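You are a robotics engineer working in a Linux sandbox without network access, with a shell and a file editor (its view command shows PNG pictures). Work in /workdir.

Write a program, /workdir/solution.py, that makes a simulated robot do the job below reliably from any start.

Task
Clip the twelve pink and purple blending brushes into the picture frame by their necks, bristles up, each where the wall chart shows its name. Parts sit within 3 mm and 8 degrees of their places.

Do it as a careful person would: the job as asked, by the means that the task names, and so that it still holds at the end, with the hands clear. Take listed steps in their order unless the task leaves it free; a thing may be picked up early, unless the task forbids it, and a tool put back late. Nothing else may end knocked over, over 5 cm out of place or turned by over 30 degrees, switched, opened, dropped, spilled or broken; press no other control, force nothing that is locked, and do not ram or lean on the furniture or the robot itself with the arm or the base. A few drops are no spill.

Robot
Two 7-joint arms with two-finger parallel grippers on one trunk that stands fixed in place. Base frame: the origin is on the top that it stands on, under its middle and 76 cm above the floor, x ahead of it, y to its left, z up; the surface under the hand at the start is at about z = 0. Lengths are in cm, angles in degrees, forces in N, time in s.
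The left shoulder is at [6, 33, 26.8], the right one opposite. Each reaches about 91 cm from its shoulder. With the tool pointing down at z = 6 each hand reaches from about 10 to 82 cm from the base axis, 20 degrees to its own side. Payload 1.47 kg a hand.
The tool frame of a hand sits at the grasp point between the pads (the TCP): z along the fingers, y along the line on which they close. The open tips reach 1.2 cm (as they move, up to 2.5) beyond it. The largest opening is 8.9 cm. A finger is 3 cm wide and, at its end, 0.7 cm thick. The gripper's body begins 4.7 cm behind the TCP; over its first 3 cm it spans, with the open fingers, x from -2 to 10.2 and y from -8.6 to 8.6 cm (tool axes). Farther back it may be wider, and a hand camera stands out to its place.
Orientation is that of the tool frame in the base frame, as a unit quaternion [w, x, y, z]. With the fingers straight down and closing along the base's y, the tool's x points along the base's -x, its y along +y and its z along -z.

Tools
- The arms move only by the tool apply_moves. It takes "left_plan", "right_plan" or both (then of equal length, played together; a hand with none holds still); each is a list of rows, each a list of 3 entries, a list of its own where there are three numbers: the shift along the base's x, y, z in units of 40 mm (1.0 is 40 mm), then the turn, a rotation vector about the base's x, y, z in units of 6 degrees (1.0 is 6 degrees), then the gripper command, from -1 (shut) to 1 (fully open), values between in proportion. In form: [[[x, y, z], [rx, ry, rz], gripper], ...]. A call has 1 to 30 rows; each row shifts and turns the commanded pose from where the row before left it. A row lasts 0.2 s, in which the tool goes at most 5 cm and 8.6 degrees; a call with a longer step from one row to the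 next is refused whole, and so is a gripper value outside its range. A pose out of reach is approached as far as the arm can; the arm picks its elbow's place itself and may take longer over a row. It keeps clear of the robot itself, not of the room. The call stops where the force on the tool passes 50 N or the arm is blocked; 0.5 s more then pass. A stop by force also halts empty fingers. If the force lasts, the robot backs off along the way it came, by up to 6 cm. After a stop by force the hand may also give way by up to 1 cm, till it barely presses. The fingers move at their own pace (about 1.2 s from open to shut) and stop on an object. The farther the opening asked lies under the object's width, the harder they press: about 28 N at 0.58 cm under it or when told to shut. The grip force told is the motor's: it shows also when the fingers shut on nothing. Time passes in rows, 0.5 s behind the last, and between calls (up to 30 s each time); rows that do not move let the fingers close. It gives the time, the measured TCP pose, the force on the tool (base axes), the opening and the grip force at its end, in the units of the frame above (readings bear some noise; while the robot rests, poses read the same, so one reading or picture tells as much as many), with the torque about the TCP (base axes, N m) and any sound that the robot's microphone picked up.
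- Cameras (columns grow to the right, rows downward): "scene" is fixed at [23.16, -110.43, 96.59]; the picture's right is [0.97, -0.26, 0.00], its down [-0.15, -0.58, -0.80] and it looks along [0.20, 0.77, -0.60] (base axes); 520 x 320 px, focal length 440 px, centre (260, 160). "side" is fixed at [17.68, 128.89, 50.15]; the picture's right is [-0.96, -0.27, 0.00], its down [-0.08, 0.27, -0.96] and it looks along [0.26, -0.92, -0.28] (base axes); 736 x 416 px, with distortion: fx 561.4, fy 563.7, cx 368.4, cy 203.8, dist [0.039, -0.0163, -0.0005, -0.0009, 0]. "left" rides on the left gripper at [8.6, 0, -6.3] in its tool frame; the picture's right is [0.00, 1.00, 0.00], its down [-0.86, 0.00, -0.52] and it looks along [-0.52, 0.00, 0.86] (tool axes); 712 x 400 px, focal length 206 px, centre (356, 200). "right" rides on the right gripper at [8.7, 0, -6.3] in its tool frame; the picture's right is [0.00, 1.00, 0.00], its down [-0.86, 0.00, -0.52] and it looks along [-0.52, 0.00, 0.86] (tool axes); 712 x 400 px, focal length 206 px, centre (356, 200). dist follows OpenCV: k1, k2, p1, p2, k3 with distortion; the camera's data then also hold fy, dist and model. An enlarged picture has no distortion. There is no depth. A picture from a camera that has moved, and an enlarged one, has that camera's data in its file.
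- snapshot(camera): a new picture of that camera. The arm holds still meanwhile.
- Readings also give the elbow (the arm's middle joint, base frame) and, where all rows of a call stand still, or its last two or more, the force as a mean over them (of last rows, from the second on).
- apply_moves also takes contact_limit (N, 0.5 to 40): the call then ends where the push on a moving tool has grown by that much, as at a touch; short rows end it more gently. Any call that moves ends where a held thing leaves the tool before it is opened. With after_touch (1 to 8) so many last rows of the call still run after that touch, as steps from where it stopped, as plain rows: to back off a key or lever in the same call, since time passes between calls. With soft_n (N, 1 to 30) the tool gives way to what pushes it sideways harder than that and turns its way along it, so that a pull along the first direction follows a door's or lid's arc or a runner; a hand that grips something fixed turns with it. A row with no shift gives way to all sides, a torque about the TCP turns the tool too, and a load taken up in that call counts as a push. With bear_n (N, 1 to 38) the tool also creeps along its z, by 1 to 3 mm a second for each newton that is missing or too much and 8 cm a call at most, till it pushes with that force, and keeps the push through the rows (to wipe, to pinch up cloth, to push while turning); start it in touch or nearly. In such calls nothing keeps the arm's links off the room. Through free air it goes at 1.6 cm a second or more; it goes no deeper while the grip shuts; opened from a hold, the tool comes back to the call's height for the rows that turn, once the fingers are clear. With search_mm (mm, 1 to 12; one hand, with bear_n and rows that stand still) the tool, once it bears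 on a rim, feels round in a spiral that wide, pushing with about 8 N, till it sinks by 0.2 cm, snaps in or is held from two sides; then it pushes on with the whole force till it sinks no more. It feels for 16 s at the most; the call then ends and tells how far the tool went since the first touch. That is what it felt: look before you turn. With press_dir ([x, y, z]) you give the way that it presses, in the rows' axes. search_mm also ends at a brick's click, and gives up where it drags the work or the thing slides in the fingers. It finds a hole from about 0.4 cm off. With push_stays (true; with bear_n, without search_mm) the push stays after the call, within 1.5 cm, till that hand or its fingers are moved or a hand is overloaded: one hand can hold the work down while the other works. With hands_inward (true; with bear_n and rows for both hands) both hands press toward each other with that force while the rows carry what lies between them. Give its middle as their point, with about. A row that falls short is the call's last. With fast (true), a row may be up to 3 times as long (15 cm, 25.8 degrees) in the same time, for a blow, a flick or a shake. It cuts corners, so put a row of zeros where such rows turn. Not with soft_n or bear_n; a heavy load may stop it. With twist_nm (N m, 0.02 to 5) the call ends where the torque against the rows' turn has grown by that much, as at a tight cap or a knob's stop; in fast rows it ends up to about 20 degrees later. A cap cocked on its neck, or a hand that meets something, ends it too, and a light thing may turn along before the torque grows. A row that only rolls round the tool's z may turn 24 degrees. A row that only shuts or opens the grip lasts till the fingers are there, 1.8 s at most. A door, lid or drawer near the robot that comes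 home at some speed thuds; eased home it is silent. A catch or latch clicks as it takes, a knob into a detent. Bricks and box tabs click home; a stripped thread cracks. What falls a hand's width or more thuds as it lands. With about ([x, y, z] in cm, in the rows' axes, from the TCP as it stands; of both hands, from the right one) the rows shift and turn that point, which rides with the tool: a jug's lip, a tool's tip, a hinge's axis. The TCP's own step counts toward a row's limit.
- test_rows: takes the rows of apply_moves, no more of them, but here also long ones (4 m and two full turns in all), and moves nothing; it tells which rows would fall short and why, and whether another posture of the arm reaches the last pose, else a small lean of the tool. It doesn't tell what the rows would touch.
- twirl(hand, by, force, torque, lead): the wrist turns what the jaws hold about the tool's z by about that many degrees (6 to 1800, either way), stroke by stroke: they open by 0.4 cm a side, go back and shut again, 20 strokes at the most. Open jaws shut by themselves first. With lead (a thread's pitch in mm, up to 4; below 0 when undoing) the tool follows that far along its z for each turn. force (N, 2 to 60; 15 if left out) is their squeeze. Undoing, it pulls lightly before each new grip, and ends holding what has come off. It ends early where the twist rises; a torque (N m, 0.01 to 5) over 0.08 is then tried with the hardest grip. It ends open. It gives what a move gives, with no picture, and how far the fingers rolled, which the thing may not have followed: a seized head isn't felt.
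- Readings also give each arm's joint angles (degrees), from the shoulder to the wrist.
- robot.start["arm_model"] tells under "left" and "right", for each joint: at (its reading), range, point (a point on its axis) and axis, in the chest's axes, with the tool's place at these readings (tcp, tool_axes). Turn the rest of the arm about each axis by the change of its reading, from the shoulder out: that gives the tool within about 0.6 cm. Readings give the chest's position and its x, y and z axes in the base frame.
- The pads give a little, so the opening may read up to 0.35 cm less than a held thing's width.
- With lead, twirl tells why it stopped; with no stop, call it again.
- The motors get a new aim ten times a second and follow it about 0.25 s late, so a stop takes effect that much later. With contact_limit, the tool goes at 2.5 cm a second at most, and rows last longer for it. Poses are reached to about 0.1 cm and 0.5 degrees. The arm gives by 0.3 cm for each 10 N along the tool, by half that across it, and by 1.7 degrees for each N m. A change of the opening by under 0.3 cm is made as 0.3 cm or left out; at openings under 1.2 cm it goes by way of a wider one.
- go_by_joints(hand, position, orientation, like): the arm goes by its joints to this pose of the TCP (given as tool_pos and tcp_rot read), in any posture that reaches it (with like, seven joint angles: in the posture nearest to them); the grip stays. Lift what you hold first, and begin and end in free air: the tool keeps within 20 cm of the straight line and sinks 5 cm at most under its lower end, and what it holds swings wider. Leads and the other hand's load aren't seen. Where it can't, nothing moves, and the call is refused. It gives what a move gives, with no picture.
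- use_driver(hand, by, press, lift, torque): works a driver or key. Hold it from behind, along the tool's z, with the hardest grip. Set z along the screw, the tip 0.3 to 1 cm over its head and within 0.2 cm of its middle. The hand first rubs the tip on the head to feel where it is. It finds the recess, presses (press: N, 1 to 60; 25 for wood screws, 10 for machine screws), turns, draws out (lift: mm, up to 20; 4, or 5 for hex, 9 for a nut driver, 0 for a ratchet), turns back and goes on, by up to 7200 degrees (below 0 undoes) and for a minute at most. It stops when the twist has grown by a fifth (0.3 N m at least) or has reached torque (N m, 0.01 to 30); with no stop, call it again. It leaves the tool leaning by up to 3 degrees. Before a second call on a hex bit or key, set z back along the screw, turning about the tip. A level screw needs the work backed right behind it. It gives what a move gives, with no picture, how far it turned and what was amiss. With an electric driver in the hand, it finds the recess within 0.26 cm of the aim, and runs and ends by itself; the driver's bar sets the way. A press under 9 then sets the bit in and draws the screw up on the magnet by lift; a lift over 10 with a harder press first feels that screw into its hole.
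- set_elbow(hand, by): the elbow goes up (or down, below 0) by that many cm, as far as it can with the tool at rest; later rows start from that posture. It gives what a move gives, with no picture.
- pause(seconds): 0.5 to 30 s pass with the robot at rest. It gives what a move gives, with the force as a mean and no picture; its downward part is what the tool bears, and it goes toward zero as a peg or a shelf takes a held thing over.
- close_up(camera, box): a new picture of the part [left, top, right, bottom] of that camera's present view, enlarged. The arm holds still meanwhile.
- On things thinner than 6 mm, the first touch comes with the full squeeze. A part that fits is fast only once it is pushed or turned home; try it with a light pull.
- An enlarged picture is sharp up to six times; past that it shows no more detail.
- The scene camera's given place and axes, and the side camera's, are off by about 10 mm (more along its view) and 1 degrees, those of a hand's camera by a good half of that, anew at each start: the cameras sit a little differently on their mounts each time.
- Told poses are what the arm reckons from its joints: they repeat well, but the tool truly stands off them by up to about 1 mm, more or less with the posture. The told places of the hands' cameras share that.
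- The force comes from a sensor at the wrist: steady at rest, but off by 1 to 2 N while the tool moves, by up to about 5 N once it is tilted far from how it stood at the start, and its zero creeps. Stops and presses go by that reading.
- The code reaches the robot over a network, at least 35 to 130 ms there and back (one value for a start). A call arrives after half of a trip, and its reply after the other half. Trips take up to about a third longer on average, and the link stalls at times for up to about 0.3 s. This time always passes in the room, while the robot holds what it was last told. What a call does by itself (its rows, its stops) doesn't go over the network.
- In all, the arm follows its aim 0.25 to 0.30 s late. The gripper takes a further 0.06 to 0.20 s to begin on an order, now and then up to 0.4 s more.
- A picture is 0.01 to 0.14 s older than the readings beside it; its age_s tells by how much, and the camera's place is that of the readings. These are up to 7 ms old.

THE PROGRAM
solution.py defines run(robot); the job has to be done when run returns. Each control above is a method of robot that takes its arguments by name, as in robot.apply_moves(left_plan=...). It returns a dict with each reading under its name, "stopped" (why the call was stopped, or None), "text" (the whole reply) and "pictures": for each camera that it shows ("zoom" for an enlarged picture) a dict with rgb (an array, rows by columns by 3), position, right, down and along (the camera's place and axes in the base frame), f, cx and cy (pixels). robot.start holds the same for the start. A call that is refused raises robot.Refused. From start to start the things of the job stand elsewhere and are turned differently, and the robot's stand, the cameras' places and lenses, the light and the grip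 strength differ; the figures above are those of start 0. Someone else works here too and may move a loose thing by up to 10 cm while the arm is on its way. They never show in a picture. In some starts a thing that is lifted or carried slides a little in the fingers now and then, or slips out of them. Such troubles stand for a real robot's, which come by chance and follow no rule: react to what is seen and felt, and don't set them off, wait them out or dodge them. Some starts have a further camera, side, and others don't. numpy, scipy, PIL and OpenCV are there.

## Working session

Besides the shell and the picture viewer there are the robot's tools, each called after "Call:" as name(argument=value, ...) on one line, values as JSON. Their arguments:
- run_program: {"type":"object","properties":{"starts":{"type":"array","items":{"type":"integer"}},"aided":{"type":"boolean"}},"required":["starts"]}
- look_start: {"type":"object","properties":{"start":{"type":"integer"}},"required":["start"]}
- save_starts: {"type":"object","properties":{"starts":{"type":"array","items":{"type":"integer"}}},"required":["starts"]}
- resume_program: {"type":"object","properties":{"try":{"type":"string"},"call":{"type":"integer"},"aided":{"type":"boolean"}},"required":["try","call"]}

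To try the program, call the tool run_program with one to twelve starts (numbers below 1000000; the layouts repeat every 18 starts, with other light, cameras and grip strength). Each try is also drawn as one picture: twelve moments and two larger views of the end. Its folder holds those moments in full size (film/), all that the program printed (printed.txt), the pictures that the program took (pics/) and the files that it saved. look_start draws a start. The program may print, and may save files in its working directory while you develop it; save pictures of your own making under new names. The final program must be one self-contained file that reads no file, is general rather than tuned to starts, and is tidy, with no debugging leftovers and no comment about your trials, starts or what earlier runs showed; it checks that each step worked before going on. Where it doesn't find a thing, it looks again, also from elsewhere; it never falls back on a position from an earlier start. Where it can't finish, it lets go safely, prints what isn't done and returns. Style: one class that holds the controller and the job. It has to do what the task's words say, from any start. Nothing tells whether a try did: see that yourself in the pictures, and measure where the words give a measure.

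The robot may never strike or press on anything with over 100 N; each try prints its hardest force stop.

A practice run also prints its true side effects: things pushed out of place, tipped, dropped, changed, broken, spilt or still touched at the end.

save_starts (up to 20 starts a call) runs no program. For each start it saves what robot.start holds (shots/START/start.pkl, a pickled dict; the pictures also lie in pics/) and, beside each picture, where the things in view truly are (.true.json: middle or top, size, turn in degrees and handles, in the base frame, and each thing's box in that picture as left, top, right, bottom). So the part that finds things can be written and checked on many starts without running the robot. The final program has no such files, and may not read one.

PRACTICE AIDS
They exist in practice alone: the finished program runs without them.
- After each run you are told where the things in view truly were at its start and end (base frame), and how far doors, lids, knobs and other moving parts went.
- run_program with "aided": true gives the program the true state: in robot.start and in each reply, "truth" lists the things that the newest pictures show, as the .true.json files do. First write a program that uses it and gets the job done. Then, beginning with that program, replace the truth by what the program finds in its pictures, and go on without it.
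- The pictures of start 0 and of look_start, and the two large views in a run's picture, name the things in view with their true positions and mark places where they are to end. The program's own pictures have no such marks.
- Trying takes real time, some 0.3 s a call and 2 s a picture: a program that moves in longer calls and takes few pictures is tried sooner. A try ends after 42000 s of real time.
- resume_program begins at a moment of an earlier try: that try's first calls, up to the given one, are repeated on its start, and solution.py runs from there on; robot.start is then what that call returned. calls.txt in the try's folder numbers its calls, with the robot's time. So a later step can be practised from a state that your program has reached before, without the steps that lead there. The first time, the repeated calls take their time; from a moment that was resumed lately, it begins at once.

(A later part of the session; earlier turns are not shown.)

```bash
cd /workdir && cat src/1_head.py src/2_control.py
```

```text
"""Clips twelve labelled blending brushes into a picture frame, in the order of the wall chart.

Lengths are in cm and angles in degrees. A pose is [x, y, z, yaw, pitch, roll]. A brush's own x runs
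along its middle line toward its head, its z the way of its bristles. A clip's own y runs from its
mouth to its back. A tool with no pitch or roll points straight down, with its camera behind it.
"""
from itertools import product
from types import SimpleNamespace

import cv2
import numpy as np
from scipy.interpolate import PchipInterpolator
from scipy.optimize import least_squares, linear_sum_assignment
from scipy.spatial.transform import Rotation

SIDE = {'left': 1, 'right': -1}
OTHER = {'left': 'right', 'right': 'left'}
DOWN = np.diag([-1.0, 1.0, -1.0])
WIDE_OPEN = 8.88
FINGER_TIP = 2.5          # how far nearly shut fingers reach past the TCP
FINGER_THICKNESS = 0.75
TIP_HEIGHT = 0.17         # height of the fingertips above what a brush lies on when it is taken
PICTURE = np.array([712, 400])
CAMERA_PLACE = np.array([8.65, 0, -6.3])
CAMERA_AXES = np.array([[0, 1, 0], [-0.856, 0, -0.517], [-0.517, 0, 0.856]]).T
CRUISE = 12.0             # heights of the TCP for an empty hand, for carrying and for a change of posture
CARRY = 8.8
HIGH = 21.0
MEETING = (42.0, 20.0)    # how far ahead and how high the hands meet to pass a brush
VIEWING = (5.5, 3.5)      # how far the tool is drawn back and shifted from a grasp to see a brush steeply
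LETTER = 16               # height in pixels at which lettering is compared

# Sections of handle and neck: place along the brush, half width, half thickness, height of the middle.
HANDLE = np.array([
    [-7.46, 0.00, 0.00, 0.10], [-7.38, 0.29, 0.13, 0.09], [-7.14, 0.47, 0.24, 0.07], [-6.48, 0.70, 0.38, 0.03],
    [-5.44, 0.87, 0.53, 0.01], [-4.19, 0.95, 0.59, 0.00], [-2.94, 0.92, 0.58, 0.00], [-1.94, 0.79, 0.50, 0.00],
    [-0.94, 0.61, 0.40, 0.00], [0.06, 0.44, 0.31, 0.00], [1.26, 0.33, 0.25, 0.00], [2.46, 0.28, 0.24, 0.00],
    [3.60, 0.30, 0.25, 0.00]])
# Sections of the head: height, half length, half width.
HEAD = np.array([
    [-0.58, 0.00, 0.00], [-0.53, 0.85, 0.55], [-0.32, 1.48, 0.92], [-0.02, 1.73, 1.13], [0.19, 1.84, 1.17],
    [0.42, 1.79, 1.15], [0.65, 1.68, 1.12], [1.26, 1.72, 1.18], [1.62, 1.42, 0.98], [1.86, 0.00, 0.00]])
HEAD_MIDDLE = 5.62
BRUSH_AXIS = 0.58         # height of a lying brush's middle line
NECK = 3.13               # the place along the brush that sits in the clip
GRIP = -3.5               # the place along the brush where it is held for clipping

LEVEL = np.array([1, 1, 0, 10, 0, 0])     # how far a fit may move a brush whose height and tilt are known
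FREE = np.array([1, 1, 1, 10, 10, 20])    # and one that may lie in any way

# Grasps: the place along the brush, and the yaw and pitch of the tool against it. The first ones serve for clipping.
CLIPPING_GRASPS = [(GRIP, 180, 0), (GRIP - 0.5, 180, 0), (GRIP + 0.5, 180, 0)]
GRASPS = CLIPPING_GRASPS + list(product([1.0, 1.8, 0.0, -1.5, -4.2, -6.0, HEAD_MIDDLE], [180, 0], [0, 20, -20, 35, 50]))

# Poses of the left hand for calibrating its camera, mirrored for the right one: x, y, z, yaw, pitch.
SURVEY = [(32, 28, 22, 180, 31), (30, 28, 20, 180, 0), (28, 26, 16, 180, -25), (28, 26, 12, 180, 15),
          (32, 28, 16, 110, 0), (36, 26, 18, -105, 10)]

FRAME_INSIDE = (30.6, 25.0)
BACKING = 0.9             # height of the frame's backing
RIM = 2.0                 # height of the frame's rim
RIM_WIDTH = 6.5
# The line of a clip's tongue from its lip to its back: place across the clip, height above the backing.
TONGUE = np.array([[-0.88, 0.79], [-0.7, 0.69], [-0.45, 0.74], [-0.1, 0.86], [0.45, 0.9], [0.62, 0.87]])
MOUTH = -1.65             # where the neck comes down, across from the middle of a clip's plate
SEAT = 0.17               # where the neck sits in the clip
ON_TONGUE = 0.64          # how much higher the neck lies on top of the tongue than under it
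HOLD_DOWN = 18            # newtons with which the frame is held


def require(condition, trouble):
    if not condition:
        raise RuntimeError(trouble)


def wrap(angle):
    return (angle + 180) % 360 - 180


def difference(pose, other):
    return np.r_[pose[:3] - other[:3], wrap(pose[3:] - other[3:])]


def turn(angles):
    return Rotation.from_euler('ZYX', angles, degrees=True).as_matrix()


def pose_of(position, matrix):
    return np.r_[position, Rotation.from_matrix(matrix).as_euler('ZYX', degrees=True)]


def to_base(pose, points):
    return np.asarray(points, float) @ turn(pose[3:]).T + pose[:3]


def to_local(pose, points):
    return (np.asarray(points, float) - pose[:3]) @ turn(pose[3:])


def compose(pose, relative):
    """The pose that `relative`, given in the axes of `pose`, has in the base frame."""
    return pose_of(to_base(pose, relative[:3]), turn(pose[3:]) @ turn(relative[3:]))


def invert(pose):
    return pose_of(to_local(pose, [0, 0, 0]), turn(pose[3:]).T)


def about(pivot, angles):
    """The change of a pose that turns it about one of its own points."""
    return np.r_[pivot - turn(angles) @ pivot, angles]


def unrolled(pose):
    return np.r_[pose[:5], 0]


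def raised(pose, height):
    return np.r_[pose[:2], height, pose[3:]]


def backed(tool, distance, ahead=0.0):
    """A tool's pose drawn back along its fingers, and shifted away from its camera's side."""
    return np.r_[to_base(tool, [ahead, 0, distance]), tool[3:]]


def grid(xs, ys, z):
    """Points of a level plane, with rows along x and columns along y."""
    return np.stack(np.broadcast_arrays(np.asarray(xs, float)[:, None], np.asarray(ys, float)[None], z), -1)


def corners(xs, ys, zs):
    return np.array(list(product(xs, ys, zs)), float)


def unit(vectors):
    return vectors / np.maximum(np.linalg.norm(vectors, axis=-1, keepdims=True), 1e-9)


def half_width(along):
    head = 1.17 * np.sqrt(np.maximum(1 - ((along - HEAD_MIDDLE) / 1.85) ** 2, 0))
    return np.maximum(np.interp(along, HANDLE[:, 0], HANDLE[:, 1], 0, 0), head)


def rim_height(points):
    """The height of the frame above its backing at these points, which are given in its axes."""
    out = (np.abs(points[..., :2]) - np.array(FRAME_INSIDE) / 2).max(-1)
    return np.interp(out, [-0.05, 0, 1.75], [0, 0.28, RIM - BACKING])


def around(pose, length=7.9, width=1.6):
    """The corners of a box that holds a brush at this pose."""
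    return to_base(pose, corners([-length, length], [-width, width], [-0.6, 1.9]))


def brush_surface():
    """Points, normals and edges of a mesh of the brush in its own axes."""
    ring = np.linspace(0, 2 * np.pi, 32, endpoint=False)
    cos, sin = np.cos(ring), np.sin(ring)
    a = PchipInterpolator(np.arange(len(HANDLE)), HANDLE)(np.linspace(0.1, len(HANDLE) - 1, 60)).T[..., None]
    b = PchipInterpolator(np.arange(len(HEAD)), HEAD)(np.linspace(0.1, len(HEAD) - 1.1, 19)).T[..., None]
    parts = [np.stack(np.broadcast_arrays(a[0], a[1] * cos, a[3] + a[2] * sin), -1),
             np.stack(np.broadcast_arrays(HEAD_MIDDLE + b[1] * cos, b[2] * sin, b[0]), -1)]
    points = np.vstack(parts)
    normals = np.vstack([np.cross(np.roll(p, -1, 1) - np.roll(p, 1, 1), np.gradient(p, axis=0)) for p in parts])
    index = np.arange(points.size // 3).reshape(-1, len(ring))
    rings = np.delete(index[:-1], len(parts[0]) - 1, 0).ravel()
    edges = np.r_[np.c_[index.ravel(), np.roll(index, -1, 1).ravel()], np.c_[rings, rings + len(ring)]]
    return points.reshape(-1, 3), unit(normals).reshape(-1, 3), edges


def clip_edges():
    """Points on the edges of a clip's tongue and plate in its own axes, and the directions of these edges."""
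    arc, across = np.radians(np.linspace(15, 165, 9)), np.linspace(*TONGUE[[0, -1], 0], 16)
    lines = [np.c_[0.32 * np.cos(arc), TONGUE[0] + np.sin(arc)[:, None] * [-0.2, 0.19]],
             np.linspace([-0.27, 0.87, 0.63], [0.27, 0.87, 0.63], 6)]
    for side in (1, -1):
        lines += [np.c_[np.full(16, 0.32 * side), across, np.interp(across, *TONGUE.T)],
                  np.linspace([1.2 * side, -0.65, 0.18], [1.2 * side, 0.65, 0.18], 12)]
        lines += [np.linspace([0.5 * side, y, 0.18], [1.08 * side, y, 0.18], 5) for y in (-0.77, 0.77)]
    return np.vstack(lines), unit(np.vstack([np.gradient(line, axis=0) for line in lines]))


def frame_edge(depths):
    """Points at these distances outside the frame's inner edge, in its axes: one row for each distance."""
    share = np.linspace(-1, 1, 100)
    edge = np.r_[share + 1j, share - 1j, 1j * share + 1, 1j * share - 1]
    edge = edge.real * FRAME_INSIDE[0] / 2 + 1j * edge.imag * FRAME_INSIDE[1] / 2
    ring = edge + np.array(depths)[:, None] * np.repeat([1j, -1j, 1, -1], 100)
    return np.dstack([ring.real, ring.imag, np.zeros(ring.shape)])


SURFACE, NORMALS, EDGES = brush_surface()
CLIP_POINTS, CLIP_DIRECTIONS = clip_edges()
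CELL = 0.2                # the map of the table: its step and its points
TABLE = grid(np.arange(5, 80, CELL), np.arange(-65, 65, CELL), 1.2)


class BrushRack:
    """The controller of both arms and the job that they do."""

    def __init__(self, robot):
        self.robot = robot
        self.now = dict(robot.start)
        self.grip = {hand: WIDE_OPEN for hand in SIDE}
        self.mount = {hand: np.zeros(6) for hand in SIDE}
        self.names = []           # the name that the chart shows for each clip
        self.frame = None         # pose of the frame's inside
        self.clips = []           # poses of the clips in the frame's axes, in the chart's order
        self.free = None          # map of the distance to the nearest thing on the table
        self.brushes = []         # the brushes that lie loose
        self.clipped = {}         # the brushes that sit in their clips, by clip
        self.last_seen = {}       # the brush for each clip as it was last seen or held
        self.carried = None       # the brush in hand
        self.holder = None        # the hand that holds the frame down, and the row that it holds it for

    # ---------------------------------------------------------------- moving

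    def call(self, name, **arguments):
        """Calls one of the robot's tools, keeps the readings, and makes sure that a carried brush is still there."""
        reply = getattr(self.robot, name)(**arguments)
        self.now.update(reply)
        brush = self.carried
        if brush:
            brush.pose = compose(self.pose(brush.hand), brush.held)
            if 'left the tool' in str(reply['stopped']) or self.now[brush.hand + '_opening'] < 0.25:
                self.carried = None
                raise RuntimeError('the brush slipped out of the fingers')
        return reply

    def pose(self, hand):
        w, x, y, z = self.now[hand + '_tcp_rot']
        return pose_of(self.now[hand + '_tool_pos'], Rotation.from_quat([x, y, z, w]).as_matrix() @ DOWN)

    def row(self, hand, shift=(0, 0, 0), spin=(0, 0, 0)):
        return [[float(v) / 4 for v in shift], [float(v) / 6 for v in spin], 2 * self.grip[hand] / WIDE_OPEN - 1]

    def rows(self, hand, poses, stride, swing):
        """Rows that lead through these poses in steps of at most `stride` cm and `swing` degrees."""
        rows, here = [], self.pose(hand)
        for goal in poses:
            change = difference(goal, here)
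            count = int(np.ceil(max(np.linalg.norm(change[:3]) / stride, np.abs(change[3:]).sum() / swing) - 0.01))
            for _ in range(count):
                after = here + change / count
                spin = Rotation.from_matrix(turn(after[3:]) @ turn(here[3:]).T).as_rotvec(degrees=True)
                rows.append(self.row(hand, after[:3] - here[:3], spin))
                here = after
        return rows or [self.row(hand)]

    def move(self, hand, *poses, stride=4.0, **options):
        """Goes through these poses. False if the hand was stopped or fell short."""
        rows = self.rows(hand, poses, stride, 8.0)
        for first in range(0, len(rows), 30):
            if self.call('apply_moves', **{hand + '_plan': rows[first:first + 30]}, **options)['stopped']:
                return False
        miss = np.abs(difference(poses[-1], self.pose(hand)))
        return miss[:3].max() < 0.6 and miss[3:].max() < 3

    def reaches(self, hand, *poses):
        return 'fall short' not in self.robot.test_rows(**{hand + '_plan': self.rows(hand, poses, 25, 45)})['text']

    def set_grip(self, hand, opening):
        self.grip[hand] = float(np.clip(opening, 0, WIDE_OPEN))
        self.call('apply_moves', **{hand + '_plan': [self.row(hand)]})
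        return self.now[hand + '_opening']

    def rise(self, hand, height):
        pose = self.pose(hand)
        return pose[2] > height - 0.3 or self.move(hand, raised(pose, height), stride=2.5)

    def shoulder(self, hand):
        return np.array(self.robot.start['arm_model'][hand]['point'][0][:2])

    def bearing(self, hand, place):
        x, y = place[:2] - self.shoulder(hand)
        return np.degrees(np.arctan2(y, x))

    def joint_sense(self, hand):
        return np.sign(self.robot.start['arm_model'][hand]['axis'][0][2])

    def route(self, hand, goal, height):
        """Poses that lead up to `height`, across and down to the goal, turning the way that the wrist allows."""
        start, end = (raised(pose, max(pose[2], height)) for pose in (self.pose(hand), goal))
        change, sense = difference(end, start), self.joint_sense(hand)
        wrist = self.now[hand + '_joint angles'][6] + sense * (
            self.bearing(hand, end) - self.bearing(hand, start) - change[3])
        if abs(wrist) > 185:
            change[3] += 360 * sense * np.sign(wrist)
        across = np.array([start, start + change / 2, end])
        if abs(change[3]) > 60:       # a wide turn needs room between the hand and its shoulder
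            out = across[:, :2] - self.shoulder(hand)
            across[:, :2] += unit(out) * np.maximum(27 - np.linalg.norm(out, axis=1, keepdims=True), 0)
        return [start, *across, end, goal]

    def travel(self, hand, goal, height=CRUISE):
        """Goes to a pose over the top of what lies on the table, if need be in another posture of the arm."""
        route = self.route(hand, goal, height)
        if self.reaches(hand, *route):
            return self.move(hand, *route)
        bearing, sense = self.bearing(hand, goal), self.joint_sense(hand)
        upright = [sense * bearing, -10, 0, 130, 0, 60, np.clip(wrap(sense * (bearing - goal[3]) - 180), -170, 170)]
        x, y, z, w = Rotation.from_matrix(turn(goal[3:]) @ DOWN).as_quat().tolist()
        try:
            self.rise(hand, HIGH)
            self.call('go_by_joints', hand=hand, position=raised(goal, max(goal[2], HIGH))[:3].tolist(),
                      orientation=[w, x, y, z], like=[float(angle) for angle in upright])
        except self.robot.Refused:
            return False
        return self.reaches(hand, goal) and self.move(hand, goal)

    def park(self, hand):
        """Takes an empty hand out of the other's way."""
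        self.release_frame(hand)
        place = np.r_[self.shoulder(hand) + [27, 14 * SIDE[hand]], HIGH]
        if np.linalg.norm(self.pose(hand)[:3] - place) > 2:
            self.travel(hand, np.r_[place, self.bearing(hand, place) + 180, 0, 0])

    def make_room(self, hand, place):
        """Frees this hand for work at a place, and takes the other one away if it is near."""
        self.release_frame(hand)
        other = OTHER[hand]
        if SIDE[other] * (self.pose(other)[1] - place[1]) < (22 if self.holder else 30):
            self.park(other)

    def look_at(self, hand, place, height):
        """A picture of a place from about this far above it; None if the hand can't get there."""
        self.make_room(hand, place)
        if not (self.carried and self.carried.hand == hand):
            self.grip[hand] = WIDE_OPEN
        bearing, distance = self.bearing(hand, place), np.linalg.norm(place[:2] - self.shoulder(hand))
        reach = np.clip(distance, 31, 62)
        angles = [bearing + 180, 15 - np.degrees(np.arctan2(reach - distance, height)), 0]
        camera = np.r_[self.shoulder(hand), height] + turn([bearing, 0, 0]) @ [reach, 0, 0]
        if self.travel(hand, np.r_[camera - turn(angles) @ DOWN @ CAMERA_PLACE, angles]):
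            return self.snapshot(hand)
        return None
```

```bash
cd /workdir && cat src/3_vision.py
```

```text
    # ---------------------------------------------------------------- pictures

    def view_of(self, hand, picture):
        """A picture with its camera's data and the state of its hand."""
        view = SimpleNamespace(
            rgb=np.ascontiguousarray(picture['rgb']), f=picture['f'], centre=np.array([picture['cx'], picture['cy']]),
            position=np.array(picture['position']), axes=np.c_[picture['right'], picture['down'], picture['along']],
            tool=self.pose(hand), opening=self.now[hand + '_opening'], edges=None)
        return self.correct(view, self.mount[hand])

    @staticmethod
    def correct(view, mount):
        """Allows for how the camera sits on its mount."""
        view.position = view.position + view.axes @ mount[:3]
        view.axes = view.axes @ Rotation.from_rotvec(mount[3:], degrees=True).as_matrix()
        return view

    def snapshot(self, hand):
        return self.view_of(hand, self.call('snapshot', camera=hand)['pictures'][hand])

    def close_up(self, hand, points):
        """An enlarged picture that takes in these points."""
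        tool = self.pose(hand)
        camera = SimpleNamespace(position=to_base(tool, DOWN @ CAMERA_PLACE), axes=turn(tool[3:]) @ DOWN @ CAMERA_AXES,
                                 f=206, centre=PICTURE / 2)
        pixels = self.project(self.correct(camera, self.mount[hand]), points)
        low = np.clip(pixels.min(0) - 3, 0, PICTURE - 40)
        high = np.clip(pixels.max(0) + 3, low + 40, PICTURE)
        box = [int(value) for value in np.r_[low, high]]
        return self.view_of(hand, self.call('close_up', camera=hand, box=box)['pictures']['zoom'])

    @staticmethod
    def project(view, points):
        local = (points - view.position) @ view.axes
        return view.centre + view.f * local[..., :2] / np.maximum(local[..., 2:], 0.01)

    @staticmethod
    def pick(image, pixels):
        pixels = pixels.astype(np.float32)
        return cv2.remap(image, pixels[..., 0], pixels[..., 1], cv2.INTER_LINEAR, borderMode=cv2.BORDER_REPLICATE)

    def sample(self, view, points):
        """The colours that a view shows at a two-dimensional array of points."""
        return self.pick(view.rgb.astype(np.float32), self.project(view, points))

    def visible(self, view, points, margin=0.0):
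        """Which points lie within the picture and not behind the gripper."""
        pixels = self.project(view, points)
        inside = ((pixels > 2) & (pixels < np.array(view.rgb.shape[1::-1]) - 3)).all(-1)
        eye = to_local(view.tool, view.position)
        ray = to_local(view.tool, points) - eye
        ahead = np.maximum(ray[..., 0], 1e-3)
        near = (-1.5 - eye[0]) / ahead
        height, across = eye[2] + near * ray[..., 2], np.abs(eye[1] + near * ray[..., 1])
        tip = np.interp(view.opening, [2.5, 5, WIDE_OPEN], [FINGER_TIP, 2.25, 1.2]) + margin
        far = np.minimum(np.minimum((1.5 - eye[0]) / ahead, (eye[2] + tip) / np.maximum(-ray[..., 2], 1e-3)), 1)
        between = np.abs(eye[1] + far * ray[..., 1]) < view.opening / 2 - margin
        beside = across > view.opening / 2 + 1.3 + 1.2 * (height + tip) + margin
        return inside & ((near > 1) | (height < -tip) | ((between | beside) & (height < 3.2)))

    @staticmethod
    def tints(image, blur):
        """Logarithms of the colours, with hue weighed above brightness so that shadows count for little."""
        logs = np.log(cv2.GaussianBlur(image.astype(np.float32), (0, 0), blur) + 12)
        grey = logs.mean(-1, keepdims=True)
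        return 0.58 * grey + 1.6 * (logs - grey)

    def edge_field(self, image, blur, faint):
        """Thin edges as complex numbers of up to unit size, whose angle is twice that of their normal."""
        tints = self.tints(image, blur)
        field = (((cv2.Sobel(tints, -1, 1, 0) + 1j * cv2.Sobel(tints, -1, 0, 1)) / 8) ** 2).sum(-1)
        size, angle = np.abs(field).astype(np.float32), np.angle(field) / 2
        pixels = np.dstack(np.indices(size.shape)[::-1])
        step = np.dstack([np.cos(angle), np.sin(angle)])
        crest = (size >= self.pick(size, pixels + step)) & (size >= self.pick(size, pixels - step))
        field = crest * field / (size + faint ** 2)
        return np.dstack([field.real, field.imag]).astype(np.float32)

    # ---------------------------------------------------------------- camera mounts

    def features(self, view):
        """Keypoints of the table in a view: their places, their rays in the camera's axes, their descriptors."""
        height, scale = view.position[2] - 1, 9
        span = np.arange(-1.5 * height, 1.5 * height, 1 / scale)
        points = grid(view.position[0] + span, view.position[1] + span, 1.0)
        mask = self.visible(view, points, 0.5) & (np.linalg.norm(points - view.position, axis=-1) < 1.9 * height)
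        grey = self.sample(view, points).mean(-1).astype(np.uint8)
        sift = cv2.SIFT_create(1200, contrastThreshold=0.02, enable_precise_upscale=True)
        keys, descriptors = sift.detectAndCompute(grey, mask.astype(np.uint8))
        if len(keys) < 2:
            return None
        places = points[0, 0] + np.array([[key.pt[1], key.pt[0], 0] for key in keys]) / scale
        return places, unit((places - view.position) @ view.axes), descriptors

    def solve_mount(self, views):
        """The shift and turn of the camera that make the rays of matching keypoints meet; None if too few do."""
        features = [self.features(view) for view in views]
        pairs = []
        for i, j in product(range(len(views)), repeat=2):
            if j < i and features[i] and features[j] and np.linalg.norm(views[i].position - views[j].position) > 3:
                (places, rays, a), (others, other_rays, b) = features[i], features[j]
                unlike = (a ** 2).sum(1)[:, None] + (b ** 2).sum(1) - 2 * a @ b.T
                unlike[np.linalg.norm(places[:, None] - others, axis=-1) > 5] = 1e6
                best, (first, second) = unlike.argmin(1), np.sort(unlike, 1)[:, :2].T
                mutual = unlike.argmin(0)[best] == np.arange(len(best))
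                pairs += [(i, j, rays[k], other_rays[best[k]])
                          for k in np.flatnonzero(mutual & (first < 0.56 * second) & (first < 260 ** 2))]
        if len(pairs) < 100:
            return None
        i, j, rays, other_rays = map(np.array, zip(*pairs))
        axes, positions = np.array([view.axes for view in views]), np.array([view.position for view in views])

        def misses(mount):
            turned = axes @ Rotation.from_rotvec(mount[3:], degrees=True).as_matrix()
            places = positions + axes @ mount[:3]
            a, b = np.einsum('nij,nj->ni', turned[i], rays), np.einsum('nij,nj->ni', turned[j], other_rays)
            base = places[j] - places[i]
            spread = np.sqrt((np.cross(a, base) ** 2 + np.cross(b, base) ** 2).sum(1))
            return np.r_[206 * (np.cross(a, b) * base).sum(1) / spread, 0.5 * mount]

        mount = np.zeros(6)
        for pixels in (3, 1, 0.4):
            mount = least_squares(misses, mount, loss='cauchy', f_scale=pixels).x
        return mount if (np.abs(misses(mount)) < 1).sum() > max(100, len(pairs) / 2) else None

    # ---------------------------------------------------------------- finding brushes

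    def outline(self, view, pose):
        """Points and normals, in the brush's axes, of the outline that a brush at this pose shows."""
        eye = to_local(pose, view.position)
        facing = ((SURFACE - eye) * NORMALS).sum(1)
        a, b = EDGES[facing[EDGES[:, 0]] * facing[EDGES[:, 1]] < 0].T
        share = (facing[a] / (facing[a] - facing[b]))[:, None]
        points = SURFACE[a] + share * (SURFACE[b] - SURFACE[a])
        normals = NORMALS[a] + share * (NORMALS[b] - NORMALS[a])
        line = points[:, None] + unit(eye - points)[:, None] * np.arange(-2.4, 2.5, 0.4)[:, None]
        inside = (np.hypot((line[..., 0] - HEAD_MIDDLE) / 1.62, line[..., 1] / 1.04) < 1) & (
            np.abs(line[..., 2] - 0.72) < 0.75)
        keep = np.flatnonzero(~inside.any(1) & self.visible(view, to_base(pose, points), 0.04))
        keep = keep[np.unique(np.round(points[keep] / 0.16), axis=0, return_index=True)[1]]
        return points[keep], normals[keep]

    def edge_support(self, view, poses, points, normals, coarse):
        """For each of these poses, how well each outline point lies on an edge that runs its way."""
        if view.edges is None:
            scale = view.f / np.linalg.norm(poses[0, :3] - view.position)
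            field = self.edge_field(view.rgb, max(0.9, 0.04 * scale), 0.3 / max(scale, 10))
            view.edges = [cv2.GaussianBlur(field, (0, 0), blur) * blur * 2.5
                          for blur in (max(0.9, 0.05 * scale), max(1.1, 0.11 * scale))]
        turns = turn(poses[:, 3:]).transpose(0, 2, 1)
        found = self.pick(view.edges[coarse], self.project(view, points @ turns + poses[:, None, :3]))
        x, y = np.moveaxis(unit((normals @ turns @ view.axes)[..., :2]), -1, 0)
        return np.clip(found[..., 0] * (x * x - y * y) + found[..., 1] * 2 * x * y, -0.3, 1)

    def scan(self, views, pose, changes):
        """Of these shifts (along, across, up) and turns of a brush's pose, the one that the views support best."""
        poses = np.c_[to_base(unrolled(pose), changes[:, :3]), pose[3:] + changes[:, 3:]]
        score = np.zeros(len(poses))
        for view in views:
            points, normals = self.outline(view, pose)
            if len(points):
                score += self.edge_support(view, poses, points, normals, True) @ (1 + 1.5 * np.abs(normals[:, 0]))
        return poses[score.argmax()]

    def fit(self, views, pose, freedom):
        """Draws a brush's outline onto the edges in the views. Gives the pose and the share of it on edges.

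        freedom tells how far the pose may plausibly move: along, across, up, and in yaw, pitch and roll.
        """
        tints = [self.tints(view.rgb, max(0.8, 0.025 * view.f / np.linalg.norm(pose[:3] - view.position)))
                 for view in views]
        moved, steps = np.zeros(6), np.linspace(-1, 1, 21)
        tuft = 0.4 if freedom[5] else 0.01       # tufts differ in size, so they count only for the roll
        for reach in (0.3, 0.22, 0.16, 0.12, 0.12):
            rows, offsets, weights = [], [], []
            for view, image in zip(views, tints):
                points, normals = self.outline(view, pose)
                if len(points) < 20:
                    return pose, 0.0
                line = to_base(pose, points[:, None] + normals[:, None] * (reach * steps)[:, None])
                shades = self.pick(image, self.project(view, line))
                slope = np.gradient(shades, axis=1) * 10 / reach
                strength = np.linalg.norm(slope, axis=-1)
                crest = (strength > np.roll(strength, 1, 1)) & (strength >= np.roll(strength, -1, 1))
                inner = shades[:, np.maximum(np.arange(len(steps)) - round(0.7 / reach), 0)]
                on_label = (np.ptp(inner, axis=-1) < 0.5) & (inner.mean(-1) < shades.mean(-1).max(1)[:, None] - 0.25)
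                unlikely = (on_label | (slope @ [0.5, -1, 0.5] > 0.2 * strength)) & (points[:, :1] < 3.7)
                merit = crest * strength / (strength + 1) * np.exp(-1.5 * steps ** 2) * (np.abs(steps) < 1)
                merit *= np.where(unlikely, 0.1, 1)
                points, normals = np.array([points, normals]) @ turn([0, 0, pose[5]]).T
                rows.append(np.c_[normals, np.radians(np.cross(points, normals)[:, ::-1])])
                offsets.append(reach * steps[merit.argmax(1)])
                weights.append(np.minimum(merit.max(1), 0.4) * np.where(points[:, 0] > 3.65, tuft, 1))
            rows, offsets, weights = np.vstack(rows), np.concatenate(offsets), np.concatenate(weights)
            change, stiffness = np.zeros(6), (0.1 / np.maximum(freedom, 1e-4)) ** 2
            for _ in range(4):
                weighted = rows.T * weights / (1 + ((offsets - rows @ change) / (0.35 * reach)) ** 2)
                change = np.linalg.solve(weighted @ rows + np.diag(stiffness), weighted @ offsets - stiffness * moved)
            pose, moved = np.r_[to_base(unrolled(pose), change[:3]), pose[3:] + change[3:]], moved + change
        return pose, np.mean([self.quality(view, pose) for view in views])

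    def quality(self, view, pose):
        """How well a brush at this pose lies on a view's edges, where its worst parts count most."""
        points, normals = self.outline(view, pose)
        if len(points) < 20:
            return 0.0
        support = self.edge_support(view, pose[None], points, normals, False)[0]
        left = np.cross(to_local(pose, view.position) - points, normals)[:, 0] > 0
        part = np.digitize(points[:, 0], [-6.7, -1, 3.65]) * 2 + (left & (points[:, 0] > -6.7))
        shares = np.array([support[part == k].mean() for k in range(8) if (part == k).sum() > 3])
        return float(np.exp(np.log(np.maximum(shares, 0.03)).mean()) * min(len(shares) / 6, 1))

    def fit_level(self, view, pose, reach=0.9):
        """Refines the place and yaw of a brush that may lie up to `reach` farther along."""
        changes = np.array(list(product(np.arange(-reach, reach + 0.1, 0.15), np.arange(-0.36, 0.4, 0.12), [0],
                                        np.arange(-3.0, 3.1, 1.0), [0], [0])))
        return self.fit([view], self.scan([view], pose, changes), LEVEL)

    def colour(self, view, pose):
        """The colour of a brush's neck, as logarithms against what lies around it."""
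        pose = unrolled(pose)
        neck = self.sample(view, to_base(pose, grid(np.linspace(-0.5, 2, 12), [-0.12, 0, 0.12], 0.0)))
        near = self.sample(view, to_base(pose, grid(np.arange(-12, 12.5), np.arange(-8, 8.5), 0.0))).reshape(-1, 3)
        low, high = np.percentile(near.sum(1), [55, 90])
        white = np.median(near[(near.sum(1) >= low) & (near.sum(1) <= high)], 0)
        return np.log(np.median(neck, (0, 1)) / white + 0.05)

    def brushes_in(self, view, middle, radius):
        """The pink and purple brushes that a view shows lying within a square about `middle`."""
        scale = 5
        span = np.arange(-radius - 8, radius + 8, 0.5 / scale)
        points = grid(middle[0] + span, middle[1] + span, 1.0)
        field = self.edge_field(self.sample(view, points), 1.0, 0.03) * self.visible(view, points, 0.2)[..., None]
        field = cv2.GaussianBlur(field, (0, 0), 1.1)[::2, ::2] * 2.76
        along = np.r_[np.arange(-7.4, -6.9, 0.1), np.arange(-6.8, 3.5, 0.2)]
        slope = np.gradient(half_width(along), along)
        edge = np.r_[half_width(along) + 1j * along, -half_width(along) + 1j * along]
        normals = np.r_[1 - 1j * slope, -1 - 1j * slope]
        weights = np.where(edge.imag > -0.5, 1.5, 1.0)
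        best, heading = np.zeros(field.shape[:2], np.float32), np.zeros(field.shape[:2])
        for yaw in range(0, 360, 3):
            spin = np.exp(-1j * np.radians(yaw))
            cells = np.round(edge * spin * scale) + 8 * scale * (1 + 1j)
            kernel = np.zeros((16 * scale + 1,) * 2, np.complex64)
            np.add.at(kernel, (cells.imag.astype(int), cells.real.astype(int)),
                      (normals * spin / np.abs(normals)) ** 2 * weights / weights.sum())
            score = sum(cv2.filter2D(field[..., k], -1, part, borderType=cv2.BORDER_CONSTANT)
                        for k, part in enumerate((kernel.real, kernel.imag)))
            heading[score > best] = yaw
            best = np.maximum(best, score)
        peaks = np.argwhere((best == cv2.dilate(best, np.ones((5, 5), np.uint8))) & (best > 0.33))
        found = []
        for i, j in sorted(peaks, key=lambda peak: -best[tuple(peak)])[:120]:
            place = points[2 * i, 2 * j]
            height = self.floor_at(place) + BRUSH_AXIS
            place = view.position + (place - view.position) * (view.position[2] - height) / (view.position - place)[2]
            pose = np.r_[place, heading[i, j], 0, 0]
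            if np.abs(pose[:2] - middle[:2]).max() > radius or any(
                    b.quality > 0.5 and self.overlap(pose, b.pose) for b in found):
                continue
            if self.is_coloured(self.colour(view, pose)):
                pose, quality = self.fit_level(view, pose)
                colour = self.colour(view, pose)
                if quality > 0.3 and self.is_coloured(colour):
                    found.append(SimpleNamespace(pose=pose, quality=quality, colour=colour, reading=None, failed=[]))
        found.sort(key=lambda brush: -brush.quality)
        return [b for k, b in enumerate(found) if not any(self.overlap(b.pose, a.pose) for a in found[:k])]

    @staticmethod
    def is_coloured(colour):
        """Tells a brush's neck from the black frame, the labels and shadows."""
        return colour.max() > -0.25 or np.ptp(colour) > 0.4

    @staticmethod
    def overlap(pose, other):
        """Whether two poses would put brushes largely in the same room."""
        x, y, _ = to_local(unrolled(other), to_base(pose, corners(np.linspace(-7, 7, 15), [0], [0]))).T
        return (np.abs(y) < np.where(np.abs(x) < 7.45, half_width(x) + 0.45, 0)).mean() > 0.35
```

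```bash
cd /workdir && cat src/4_reading.py src/5_job.py
```

```text
    # ---------------------------------------------------------------- chart and labels

    def printed_area(self, view):
        """Points on the rays through the corners of the largest printed area in a view."""
        pixels = np.dstack(np.indices(view.rgb.shape[:2])[::-1])
        rays = np.dstack([(pixels - view.centre) / view.f, np.ones(pixels.shape[:2])]) @ view.axes.T
        points = view.position + 25 * rays
        grey = cv2.GaussianBlur(view.rgb.min(-1).astype(np.float32), (0, 0), 0.8)
        ink = grey < 0.9 * cv2.morphologyEx(grey, cv2.MORPH_CLOSE, np.ones((9, 9), np.uint8))
        ink = (ink & self.visible(view, points, 0.3)).astype(np.uint8)
        lines = cv2.morphologyEx(ink, cv2.MORPH_OPEN, np.ones((1, 51), np.uint8))
        ink[cv2.dilate(lines, np.ones((5, 25), np.uint8)) > 0] = 0
        for step, size in ((cv2.MORPH_CLOSE, 21), (cv2.MORPH_OPEN, 31)):
            ink = cv2.morphologyEx(ink, step, np.ones((size, size), np.uint8))
        count, _, stats, _ = cv2.connectedComponentsWithStats(ink)
        if count < 2:
            return None
        left, top, width, height, _ = stats[1 + stats[1:, 4].argmax()]
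        low, high = np.maximum([left - 10, top - 10], 0), np.minimum([left + width + 10, top + height + 10], PICTURE - 1)
        return points[[low[1], high[1]], [low[0], high[0]]]

    @staticmethod
    def chart_cells(view):
        """Upright pictures of the chart's twelve cells in reading order; None unless all of them show."""
        image = np.ascontiguousarray(view.rgb[::-1, ::-1])
        grey = cv2.GaussianBlur(image.mean(-1).astype(np.float32), (0, 0), 0.7)
        shade = grey / np.maximum(cv2.morphologyEx(grey, cv2.MORPH_CLOSE, np.ones((7, 7), np.uint8)), 1)
        for level in (0.9, 0.93, 0.86, 0.95, 0.8):
            count, labels, stats, _ = cv2.connectedComponentsWithStats((shade > level).astype(np.uint8), None, 4)
            quads = []
            for k in np.flatnonzero((stats[:, 4] > 2500) & (stats[:, 3] > 1.4 * stats[:, 2])):
                hull = cv2.convexHull(np.argwhere(labels == k)[:, ::-1].astype(np.float32))[:, 0]
                quad = hull[(hull @ np.array([[-1, 1, 1, -1], [-1, -1, 1, 1]])).argmax(0)]
                whole = (quad > 1).all() and (quad < PICTURE - 2).all()
                if k and whole and cv2.contourArea(quad) > 0.88 * cv2.contourArea(hull):
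                    quads.append(quad)
            areas = np.array([cv2.contourArea(quad) for quad in quads])
            if len(quads) == 12 and areas.min() > 0.5 * areas.max():
                quads.sort(key=lambda quad: quad[:, 1].mean())
                quads = [q for row in (quads[:6], quads[6:]) for q in sorted(row, key=lambda quad: quad[:, 0].mean())]
                flat = np.float32([[3, 3], [157, 3], [157, 357], [3, 357]])
                return [cv2.warpPerspective(image, cv2.getPerspectiveTransform(quad, flat), (160, 360),
                                            flags=cv2.INTER_CUBIC).astype(np.float32) for quad in quads]
        return None

    @staticmethod
    def trimmed(ink):
        """One line of lettering, cut to its letters and scaled to a standard height."""
        rows = np.flatnonzero(ink.mean(1) > 0.35 * np.percentile(ink.mean(1), 80))
        ink = ink[rows[0]:rows[-1] + 1]
        columns = np.flatnonzero(ink.max(0) > 0.5)
        if len(columns) < 2:
            return np.zeros((LETTER, LETTER), np.float32)
        ink = ink[:, columns[0]:columns[-1] + 1]
        return cv2.resize(ink, (max(round(ink.shape[1] * LETTER / len(ink)), 1), LETTER), interpolation=cv2.INTER_AREA)

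    def name_in(self, cell):
        """The name in a cell of the chart, set in one line."""
        white = np.median(np.r_[cell[20:220, 15:40], cell[20:220, 120:145]], (0, 1))
        dark = 1 - (cell / white).max(-1)[238:355, 4:156]
        ink = np.clip(dark / np.percentile(dark, 97), 0, 1)
        bands = np.flatnonzero(np.diff(np.r_[0, (ink[:, 6:-6] > 0.6).sum(1) > 5, 0])).reshape(-1, 2)
        parts = []
        for top, bottom in bands[bands[:, 1] - bands[:, 0] > 10]:
            parts += [self.trimmed(ink[top:bottom]), np.zeros((LETTER, LETTER // 2), np.float32)]
        return np.hstack(parts[:-1]) if parts else None

    def lettering(self, view, pose):
        """The band along a brush's handle that has the most upright strokes, which is its label's lettering."""
        along, across = np.meshgrid(np.arange(-7.4, 0.4, 0.02), np.arange(0.7, -0.71, -0.02))
        width, thickness, middle = (np.interp(along, HANDLE[:, 0], HANDLE[:, k]) for k in (1, 2, 3))
        height = middle + thickness * np.sqrt(np.maximum(1 - (across / (width + 1e-6)) ** 2, 0))
        image = cv2.GaussianBlur(self.sample(view, to_base(pose, np.dstack([along, across, height]))), (0, 0), 0.6)
        ink = cv2.morphologyEx(image, cv2.MORPH_TOPHAT, np.ones((1, 25), np.uint8)).min(-1) * (np.abs(across) < width)
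        rows, columns = np.indices(ink.shape)
        options = [self.pick(ink, np.dstack([columns, rows + lean * (columns - 170)]))
                   for lean in np.arange(-0.07, 0.071, 0.01)]
        strokes = np.array([np.sqrt(np.abs(np.diff(option)) + 0.5).mean(1) for option in options])
        sums = np.cumsum(strokes, 1)
        merits = [(2 * (sums[:, 3 + size:-3] - sums[:, 3:-3 - size]) - (sums[:, 6 + size:] - sums[:, :-6 - size])
                   - (size - 6) * np.percentile(strokes, 20)) / np.sqrt(size) for size in range(18, 27)]
        size = int(np.argmax([merit.max() for merit in merits]))
        option, top = np.unravel_index(merits[size].argmax(), merits[size].shape)
        band = options[option][top + 4:top + 22 + size]
        return cv2.resize(band, (round(band.shape[1] * LETTER / len(band)), LETTER), interpolation=cv2.INTER_AREA)

    @staticmethod
    def likeness(label, name):
        """How well a name shows in a line of lettering, up to 1, with the widths of its letters left free."""
        def columns(line):
            line = cv2.GaussianBlur(np.pad(line, ((0, 0), (6, 6))), (0, 0), 1.0)
            patches = np.vstack([line[:, k:k + line.shape[1] - 8] for k in range(0, 9, 2)]).T
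            patches = patches - patches.mean(1, keepdims=True)
            size = np.linalg.norm(patches, axis=1, keepdims=True)
            return patches / np.hypot(size, 0.1 * np.percentile(size, 80) + 1e-6)

        alike = columns(name) @ columns(label).T
        straight, stayed = np.zeros(alike.shape[1]), np.zeros(alike.shape[1])
        for row in alike:
            before = np.r_[-1e3, -1e3, np.maximum(straight, stayed)]
            straight, stayed = row + np.maximum(before[1:-1], before[:-2] - 0.4), row + straight - 0.4
        return straight.max() / len(alike)

    # ---------------------------------------------------------------- frame and table

    def top_view(self, views):
        """A map of the table, each point taken from the view that sees it most steeply, as shares of its white."""
        image, steepest = np.zeros(TABLE.shape, np.float32), np.zeros(TABLE.shape[:2])
        for view in views:
            steep = -unit(TABLE - view.position)[..., 2] * self.visible(view, TABLE, 0.4)
            colours = self.sample(view, TABLE)
            seen = colours[steep > 0.6]
            white = np.median(seen[seen.sum(1) >= np.percentile(seen.sum(1), 50)], 0)
            take = steep > np.maximum(steepest, 0.5)
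            image[take], steepest[take] = colours[take] / white, steep[take]
        return image

    def frame_in(self, view):
        """The rough pose of the frame's inside, a light rectangle ringed by black, in a view from high up."""
        top = self.top_view([view]).max(-1)
        light = np.where(top > 0, np.clip(6 * top - 2.7, -1, 1), 0).astype(np.float32)
        depths = np.array([-0.7, -0.4, -0.15, 0.15, 0.4, 0.7])
        best = (-np.inf, None)
        for yaw in range(-44, 45, 2):
            cells = np.round(frame_edge(depths) @ turn([yaw, 0, 0]).T / CELL).astype(int) + 110
            kernel = np.zeros((221, 221), np.float32)
            np.add.at(kernel, (cells[..., 0], cells[..., 1]), -np.sign(depths)[:, None])
            score = cv2.filter2D(light, -1, kernel, borderType=cv2.BORDER_CONSTANT)
            if score.max() > best[0]:
                best = (score.max(), np.r_[TABLE[np.unravel_index(score.argmax(), score.shape)][:2], BACKING, yaw, 0, 0])
        return best[1]

    def fit_frame(self, view, frame):
        """Draws the frame's inner edge to where a view first turns dark. None if it doesn't lie there."""
        image = np.log(view.rgb.max(-1).astype(np.float32) + 12)
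        edge, beyond = frame_edge([0, 1])
        normals, depths = beyond - edge, np.linspace(-1.5, 1.5, 121)
        rows = np.c_[normals[:, :2], np.radians(np.cross(edge, normals)[:, 2])]
        for reach in (1.2, 0.6, 0.4):
            lines = to_base(frame, edge[:, None] + normals[:, None] * depths[:, None])
            drop = cv2.filter2D(self.pick(image, self.project(view, lines)), -1, np.sign(np.r_[6:-7:-1])[None] / 6)
            crest = (drop > 0.3) & (drop >= np.roll(drop, 1, 1)) & (drop >= np.roll(drop, -1, 1)) & (abs(depths) < reach)
            clear = crest.any(1) & self.visible(view, lines[:, ::30], 0.4).all(1)
            if min(clear[:100].sum(), clear[100:200].sum()) < 15:
                return None
            offsets = depths[crest.argmax(1)][clear]
            x, y, yaw = least_squares(lambda change: np.r_[rows[clear] @ change - offsets, 0.1 * change], np.zeros(3),
                                      loss='cauchy', f_scale=reach / 4).x
            frame = compose(frame, np.array([x, y, 0, yaw, 0, 0]))
        return frame if np.median(np.abs(offsets)) < 0.2 else None

    def room_in(self, top):
        """A map of how far each point of the table is from anything that lies on it or wasn't seen."""
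        tints = self.tints(200 * top, 1.0)
        slope = np.linalg.norm(np.dstack(np.gradient(tints, axis=(0, 1))), axis=-1)
        bare = (slope < 0.04) & (top.min(-1) > 0.55) & (np.ptp(top, axis=-1) < 0.15)
        bare[[0, -1]] = bare[:, [0, -1]] = False
        return cv2.distanceTransform(bare.astype(np.uint8), cv2.DIST_L2, 5) * CELL

    def floor_at(self, place):
        """The height of what a brush lies on at this place."""
        inside = self.frame is not None and (
            np.abs(to_local(self.frame, place)[:2]) < np.array(FRAME_INSIDE) / 2).all()
        return BACKING if inside else 0.0

    def clip_near(self, view, pose, radius):
        """The pose of the clip that a view shows near this one, and the share of its edges that show."""
        normals = unit(np.cross(CLIP_DIRECTIONS, CLIP_POINTS - to_local(pose, view.position)))
        for reach, step, yaws in ((radius, 0.06, [0]), (0.08, 0.02, np.arange(-4, 4.1, 0.5))):
            span = np.arange(-reach, reach + step / 2, step)
            poses = pose + np.array(list(product(span, span, [0], yaws, [0], [0])))
            scores = self.edge_support(view, poses, CLIP_POINTS, normals, len(yaws) == 1).mean(1)
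            pose = poses[scores.argmax()]
        return pose, scores.max()

    def clips_in(self, view, x):
        """The poses, in the frame's axes, of the clips that a view shows in a row about x, from left to right."""
        found = [self.clip_near(view, compose(self.frame, np.array([x, y, 0, 0, 0, 0])), 1.2) for y in range(-11, 12)]
        clips = []
        for pose, score in sorted(found, key=lambda clip: -clip[1]):
            clip = compose(invert(self.frame), pose)
            if score > 0.4 and all(abs(clip[1] - other[1]) > 2.5 for other in clips):
                clips.append(clip)
        return sorted(clips, key=lambda clip: -clip[1])
    # ---------------------------------------------------------------- getting to know the scene

    def read_chart(self):
        """Reads the twelve cells of the chart on the wall ahead."""
        for hand, x, y, z in (('right', 48, 2, 30), ('left', 48, 12, 30), ('right', 50, -8, 32), ('left', 42, 4, 34)):
            self.make_room(hand, np.array([x, y]))
            if not self.travel(hand, np.array([x, y, z, 0, -68, 0.0])):
                continue
            area = self.printed_area(self.snapshot(hand))
            cells = None if area is None else self.chart_cells(self.close_up(hand, area))
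            self.names = [self.name_in(cell) for cell in cells or []]
            if self.names and all(name is not None for name in self.names):
                return
        raise RuntimeError('the chart could not be read')

    def calibrate(self, hand):
        """Finds how a hand's camera sits on its mount, from views of its side of the table. Gives these views."""
        views, side = [], SIDE[hand]
        for shift in (0, -6, 6):
            self.make_room(hand, np.array([32, (28 + shift) * side]))
            for x, y, z, yaw, pitch in SURVEY:
                if self.travel(hand, np.array([x, (y + shift) * side, z, yaw * side, pitch, 0.0])):
                    views.append(self.snapshot(hand))
            mount = self.solve_mount(views)
            if mount is not None:
                self.mount[hand] = mount
                return [self.correct(view, mount) for view in views]
        raise RuntimeError(f'the {hand} camera could not be calibrated')

    def nearer_hand(self, place):
        return min(SIDE, key=lambda hand: np.linalg.norm(place[:2] - self.shoulder(hand)))

    def find_frame(self, hand):
        """Looks for the frame from above. Gives the view."""
        places = [np.array([46.0, y]) for y in (4, -8, 16)]
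        for place in places if self.frame is None else [self.frame] + places:
            view = self.look_at(hand, place, 38)
            frame = self.fit_frame(view, self.frame_in(view)) if view else None
            if frame is not None:
                self.frame = frame
                return view
        raise RuntimeError('the frame was not found')

    def find_clips(self):
        """Finds the two rows of six clips, each of which lies about where the necks of a row of brushes come."""
        hand = self.nearer_hand(self.frame)
        width = FRAME_INSIDE[1] / 2 - 1
        for x in NECK + np.array([1, -1]) * FRAME_INSIDE[0] / 4:
            for ahead, height in ((4, 18), (8, 20), (-3, 17), (2, 23)):
                view = self.look_at(hand, to_base(self.frame, [x + ahead, 0, 0]), height)
                frame = self.fit_frame(view, self.frame) if view else None
                if frame is None:
                    continue
                self.frame = frame
                view = self.close_up(hand, to_base(self.frame, corners([x - 3, x + 3], [-width, width], [0])))
                row = self.clips_in(view, x)
                if len(row) == 6:
                    self.clips += row
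                    break
            else:
                raise RuntimeError('the clips were not found')

    def read_label(self, view, pose):
        """How well the label of a brush at this pose matches each cell of the chart."""
        label = self.lettering(view, pose)
        return np.array([self.likeness(label, name) for name in self.names])

    def note_brushes(self, view, place, radius):
        """Brings the list of loose brushes up to date with what a view shows about a place."""
        def shown(pose):
            axis = to_base(pose, grid(np.linspace(-7.5, 7.5, 7), [-1, 1], 0))
            return np.abs(pose[:2] - place[:2]).max() < radius and self.visible(view, axis).all()

        found = [brush for brush in self.brushes_in(view, place, radius) if shown(brush.pose) and not any(
            self.overlap(brush.pose, other.pose) for other in self.clipped.values())]
        for old, new in product(self.brushes, found):
            if np.abs(difference(old.pose, new.pose)[:4] / [1, 1, 1, 8]).max() < 0.8:
                new.reading, new.failed = old.reading, old.failed
        self.brushes = found + [old for old in self.brushes if not shown(old.pose) and not any(
            self.overlap(old.pose, new.pose) for new in found)]

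    def look_around(self, place, height=25, radius=14):
        """Looks for brushes about a place, and reads the labels of those that are new."""
        hand = self.nearer_hand(place)
        view = self.look_at(hand, place, height)
        if view is None:
            return None
        self.note_brushes(view, place, radius)
        for brush in self.brushes:
            if brush.reading is None and np.linalg.norm(brush.pose[:2] - place[:2]) < radius:
                label = to_base(brush.pose, corners([-7.5, 0.5], [-1, 1], [0.4]))
                brush.reading = self.read_label(self.close_up(hand, label), brush.pose)
        return view

    def prepare(self):
        self.read_chart()
        views = self.calibrate('right') + self.calibrate('left')
        views.append(self.find_frame('right'))
        self.find_clips()
        for side, x in product(SIDE.values(), (-9, -25)):
            views.append(self.look_around(self.frame[:2] + [x, 31 * side], 28))
        self.free = self.room_in(self.top_view([view for view in views if view]))

    def named(self, index):
        """The loose brush whose label gives the name in this cell of the chart."""
        brushes = [b for b in self.brushes if b.reading is not None and b.reading.argmax() == index]
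        brush = max(brushes, key=lambda b: b.reading[index], default=None)
        return brush if brush and brush.reading[index] > 0.48 else None

    def find(self, index):
        """Looks for the brush that belongs in a clip until it lies in the middle of the view."""
        brush = self.named(index)
        last = brush or self.last_seen.get(index)
        last = last.pose[:2] if last else self.frame[:2]
        places = [last] + sorted(corners([24, 40, 56], [-44, -22, 0, 22, 44], [0])[:, :2],
                                 key=lambda place: np.linalg.norm(place - last))
        for _ in range(len(places) + 6):
            if brush is None and not places:
                break
            place = brush.pose[:2] if brush else places.pop(0)
            self.look_around(place, 22 if brush else 30)
            known, brush = brush, self.named(index)
            if known and brush and np.linalg.norm(brush.pose[:2] - place) < 3:
                self.last_seen[index] = brush
                return brush
        raise RuntimeError('the brush was not found')
```

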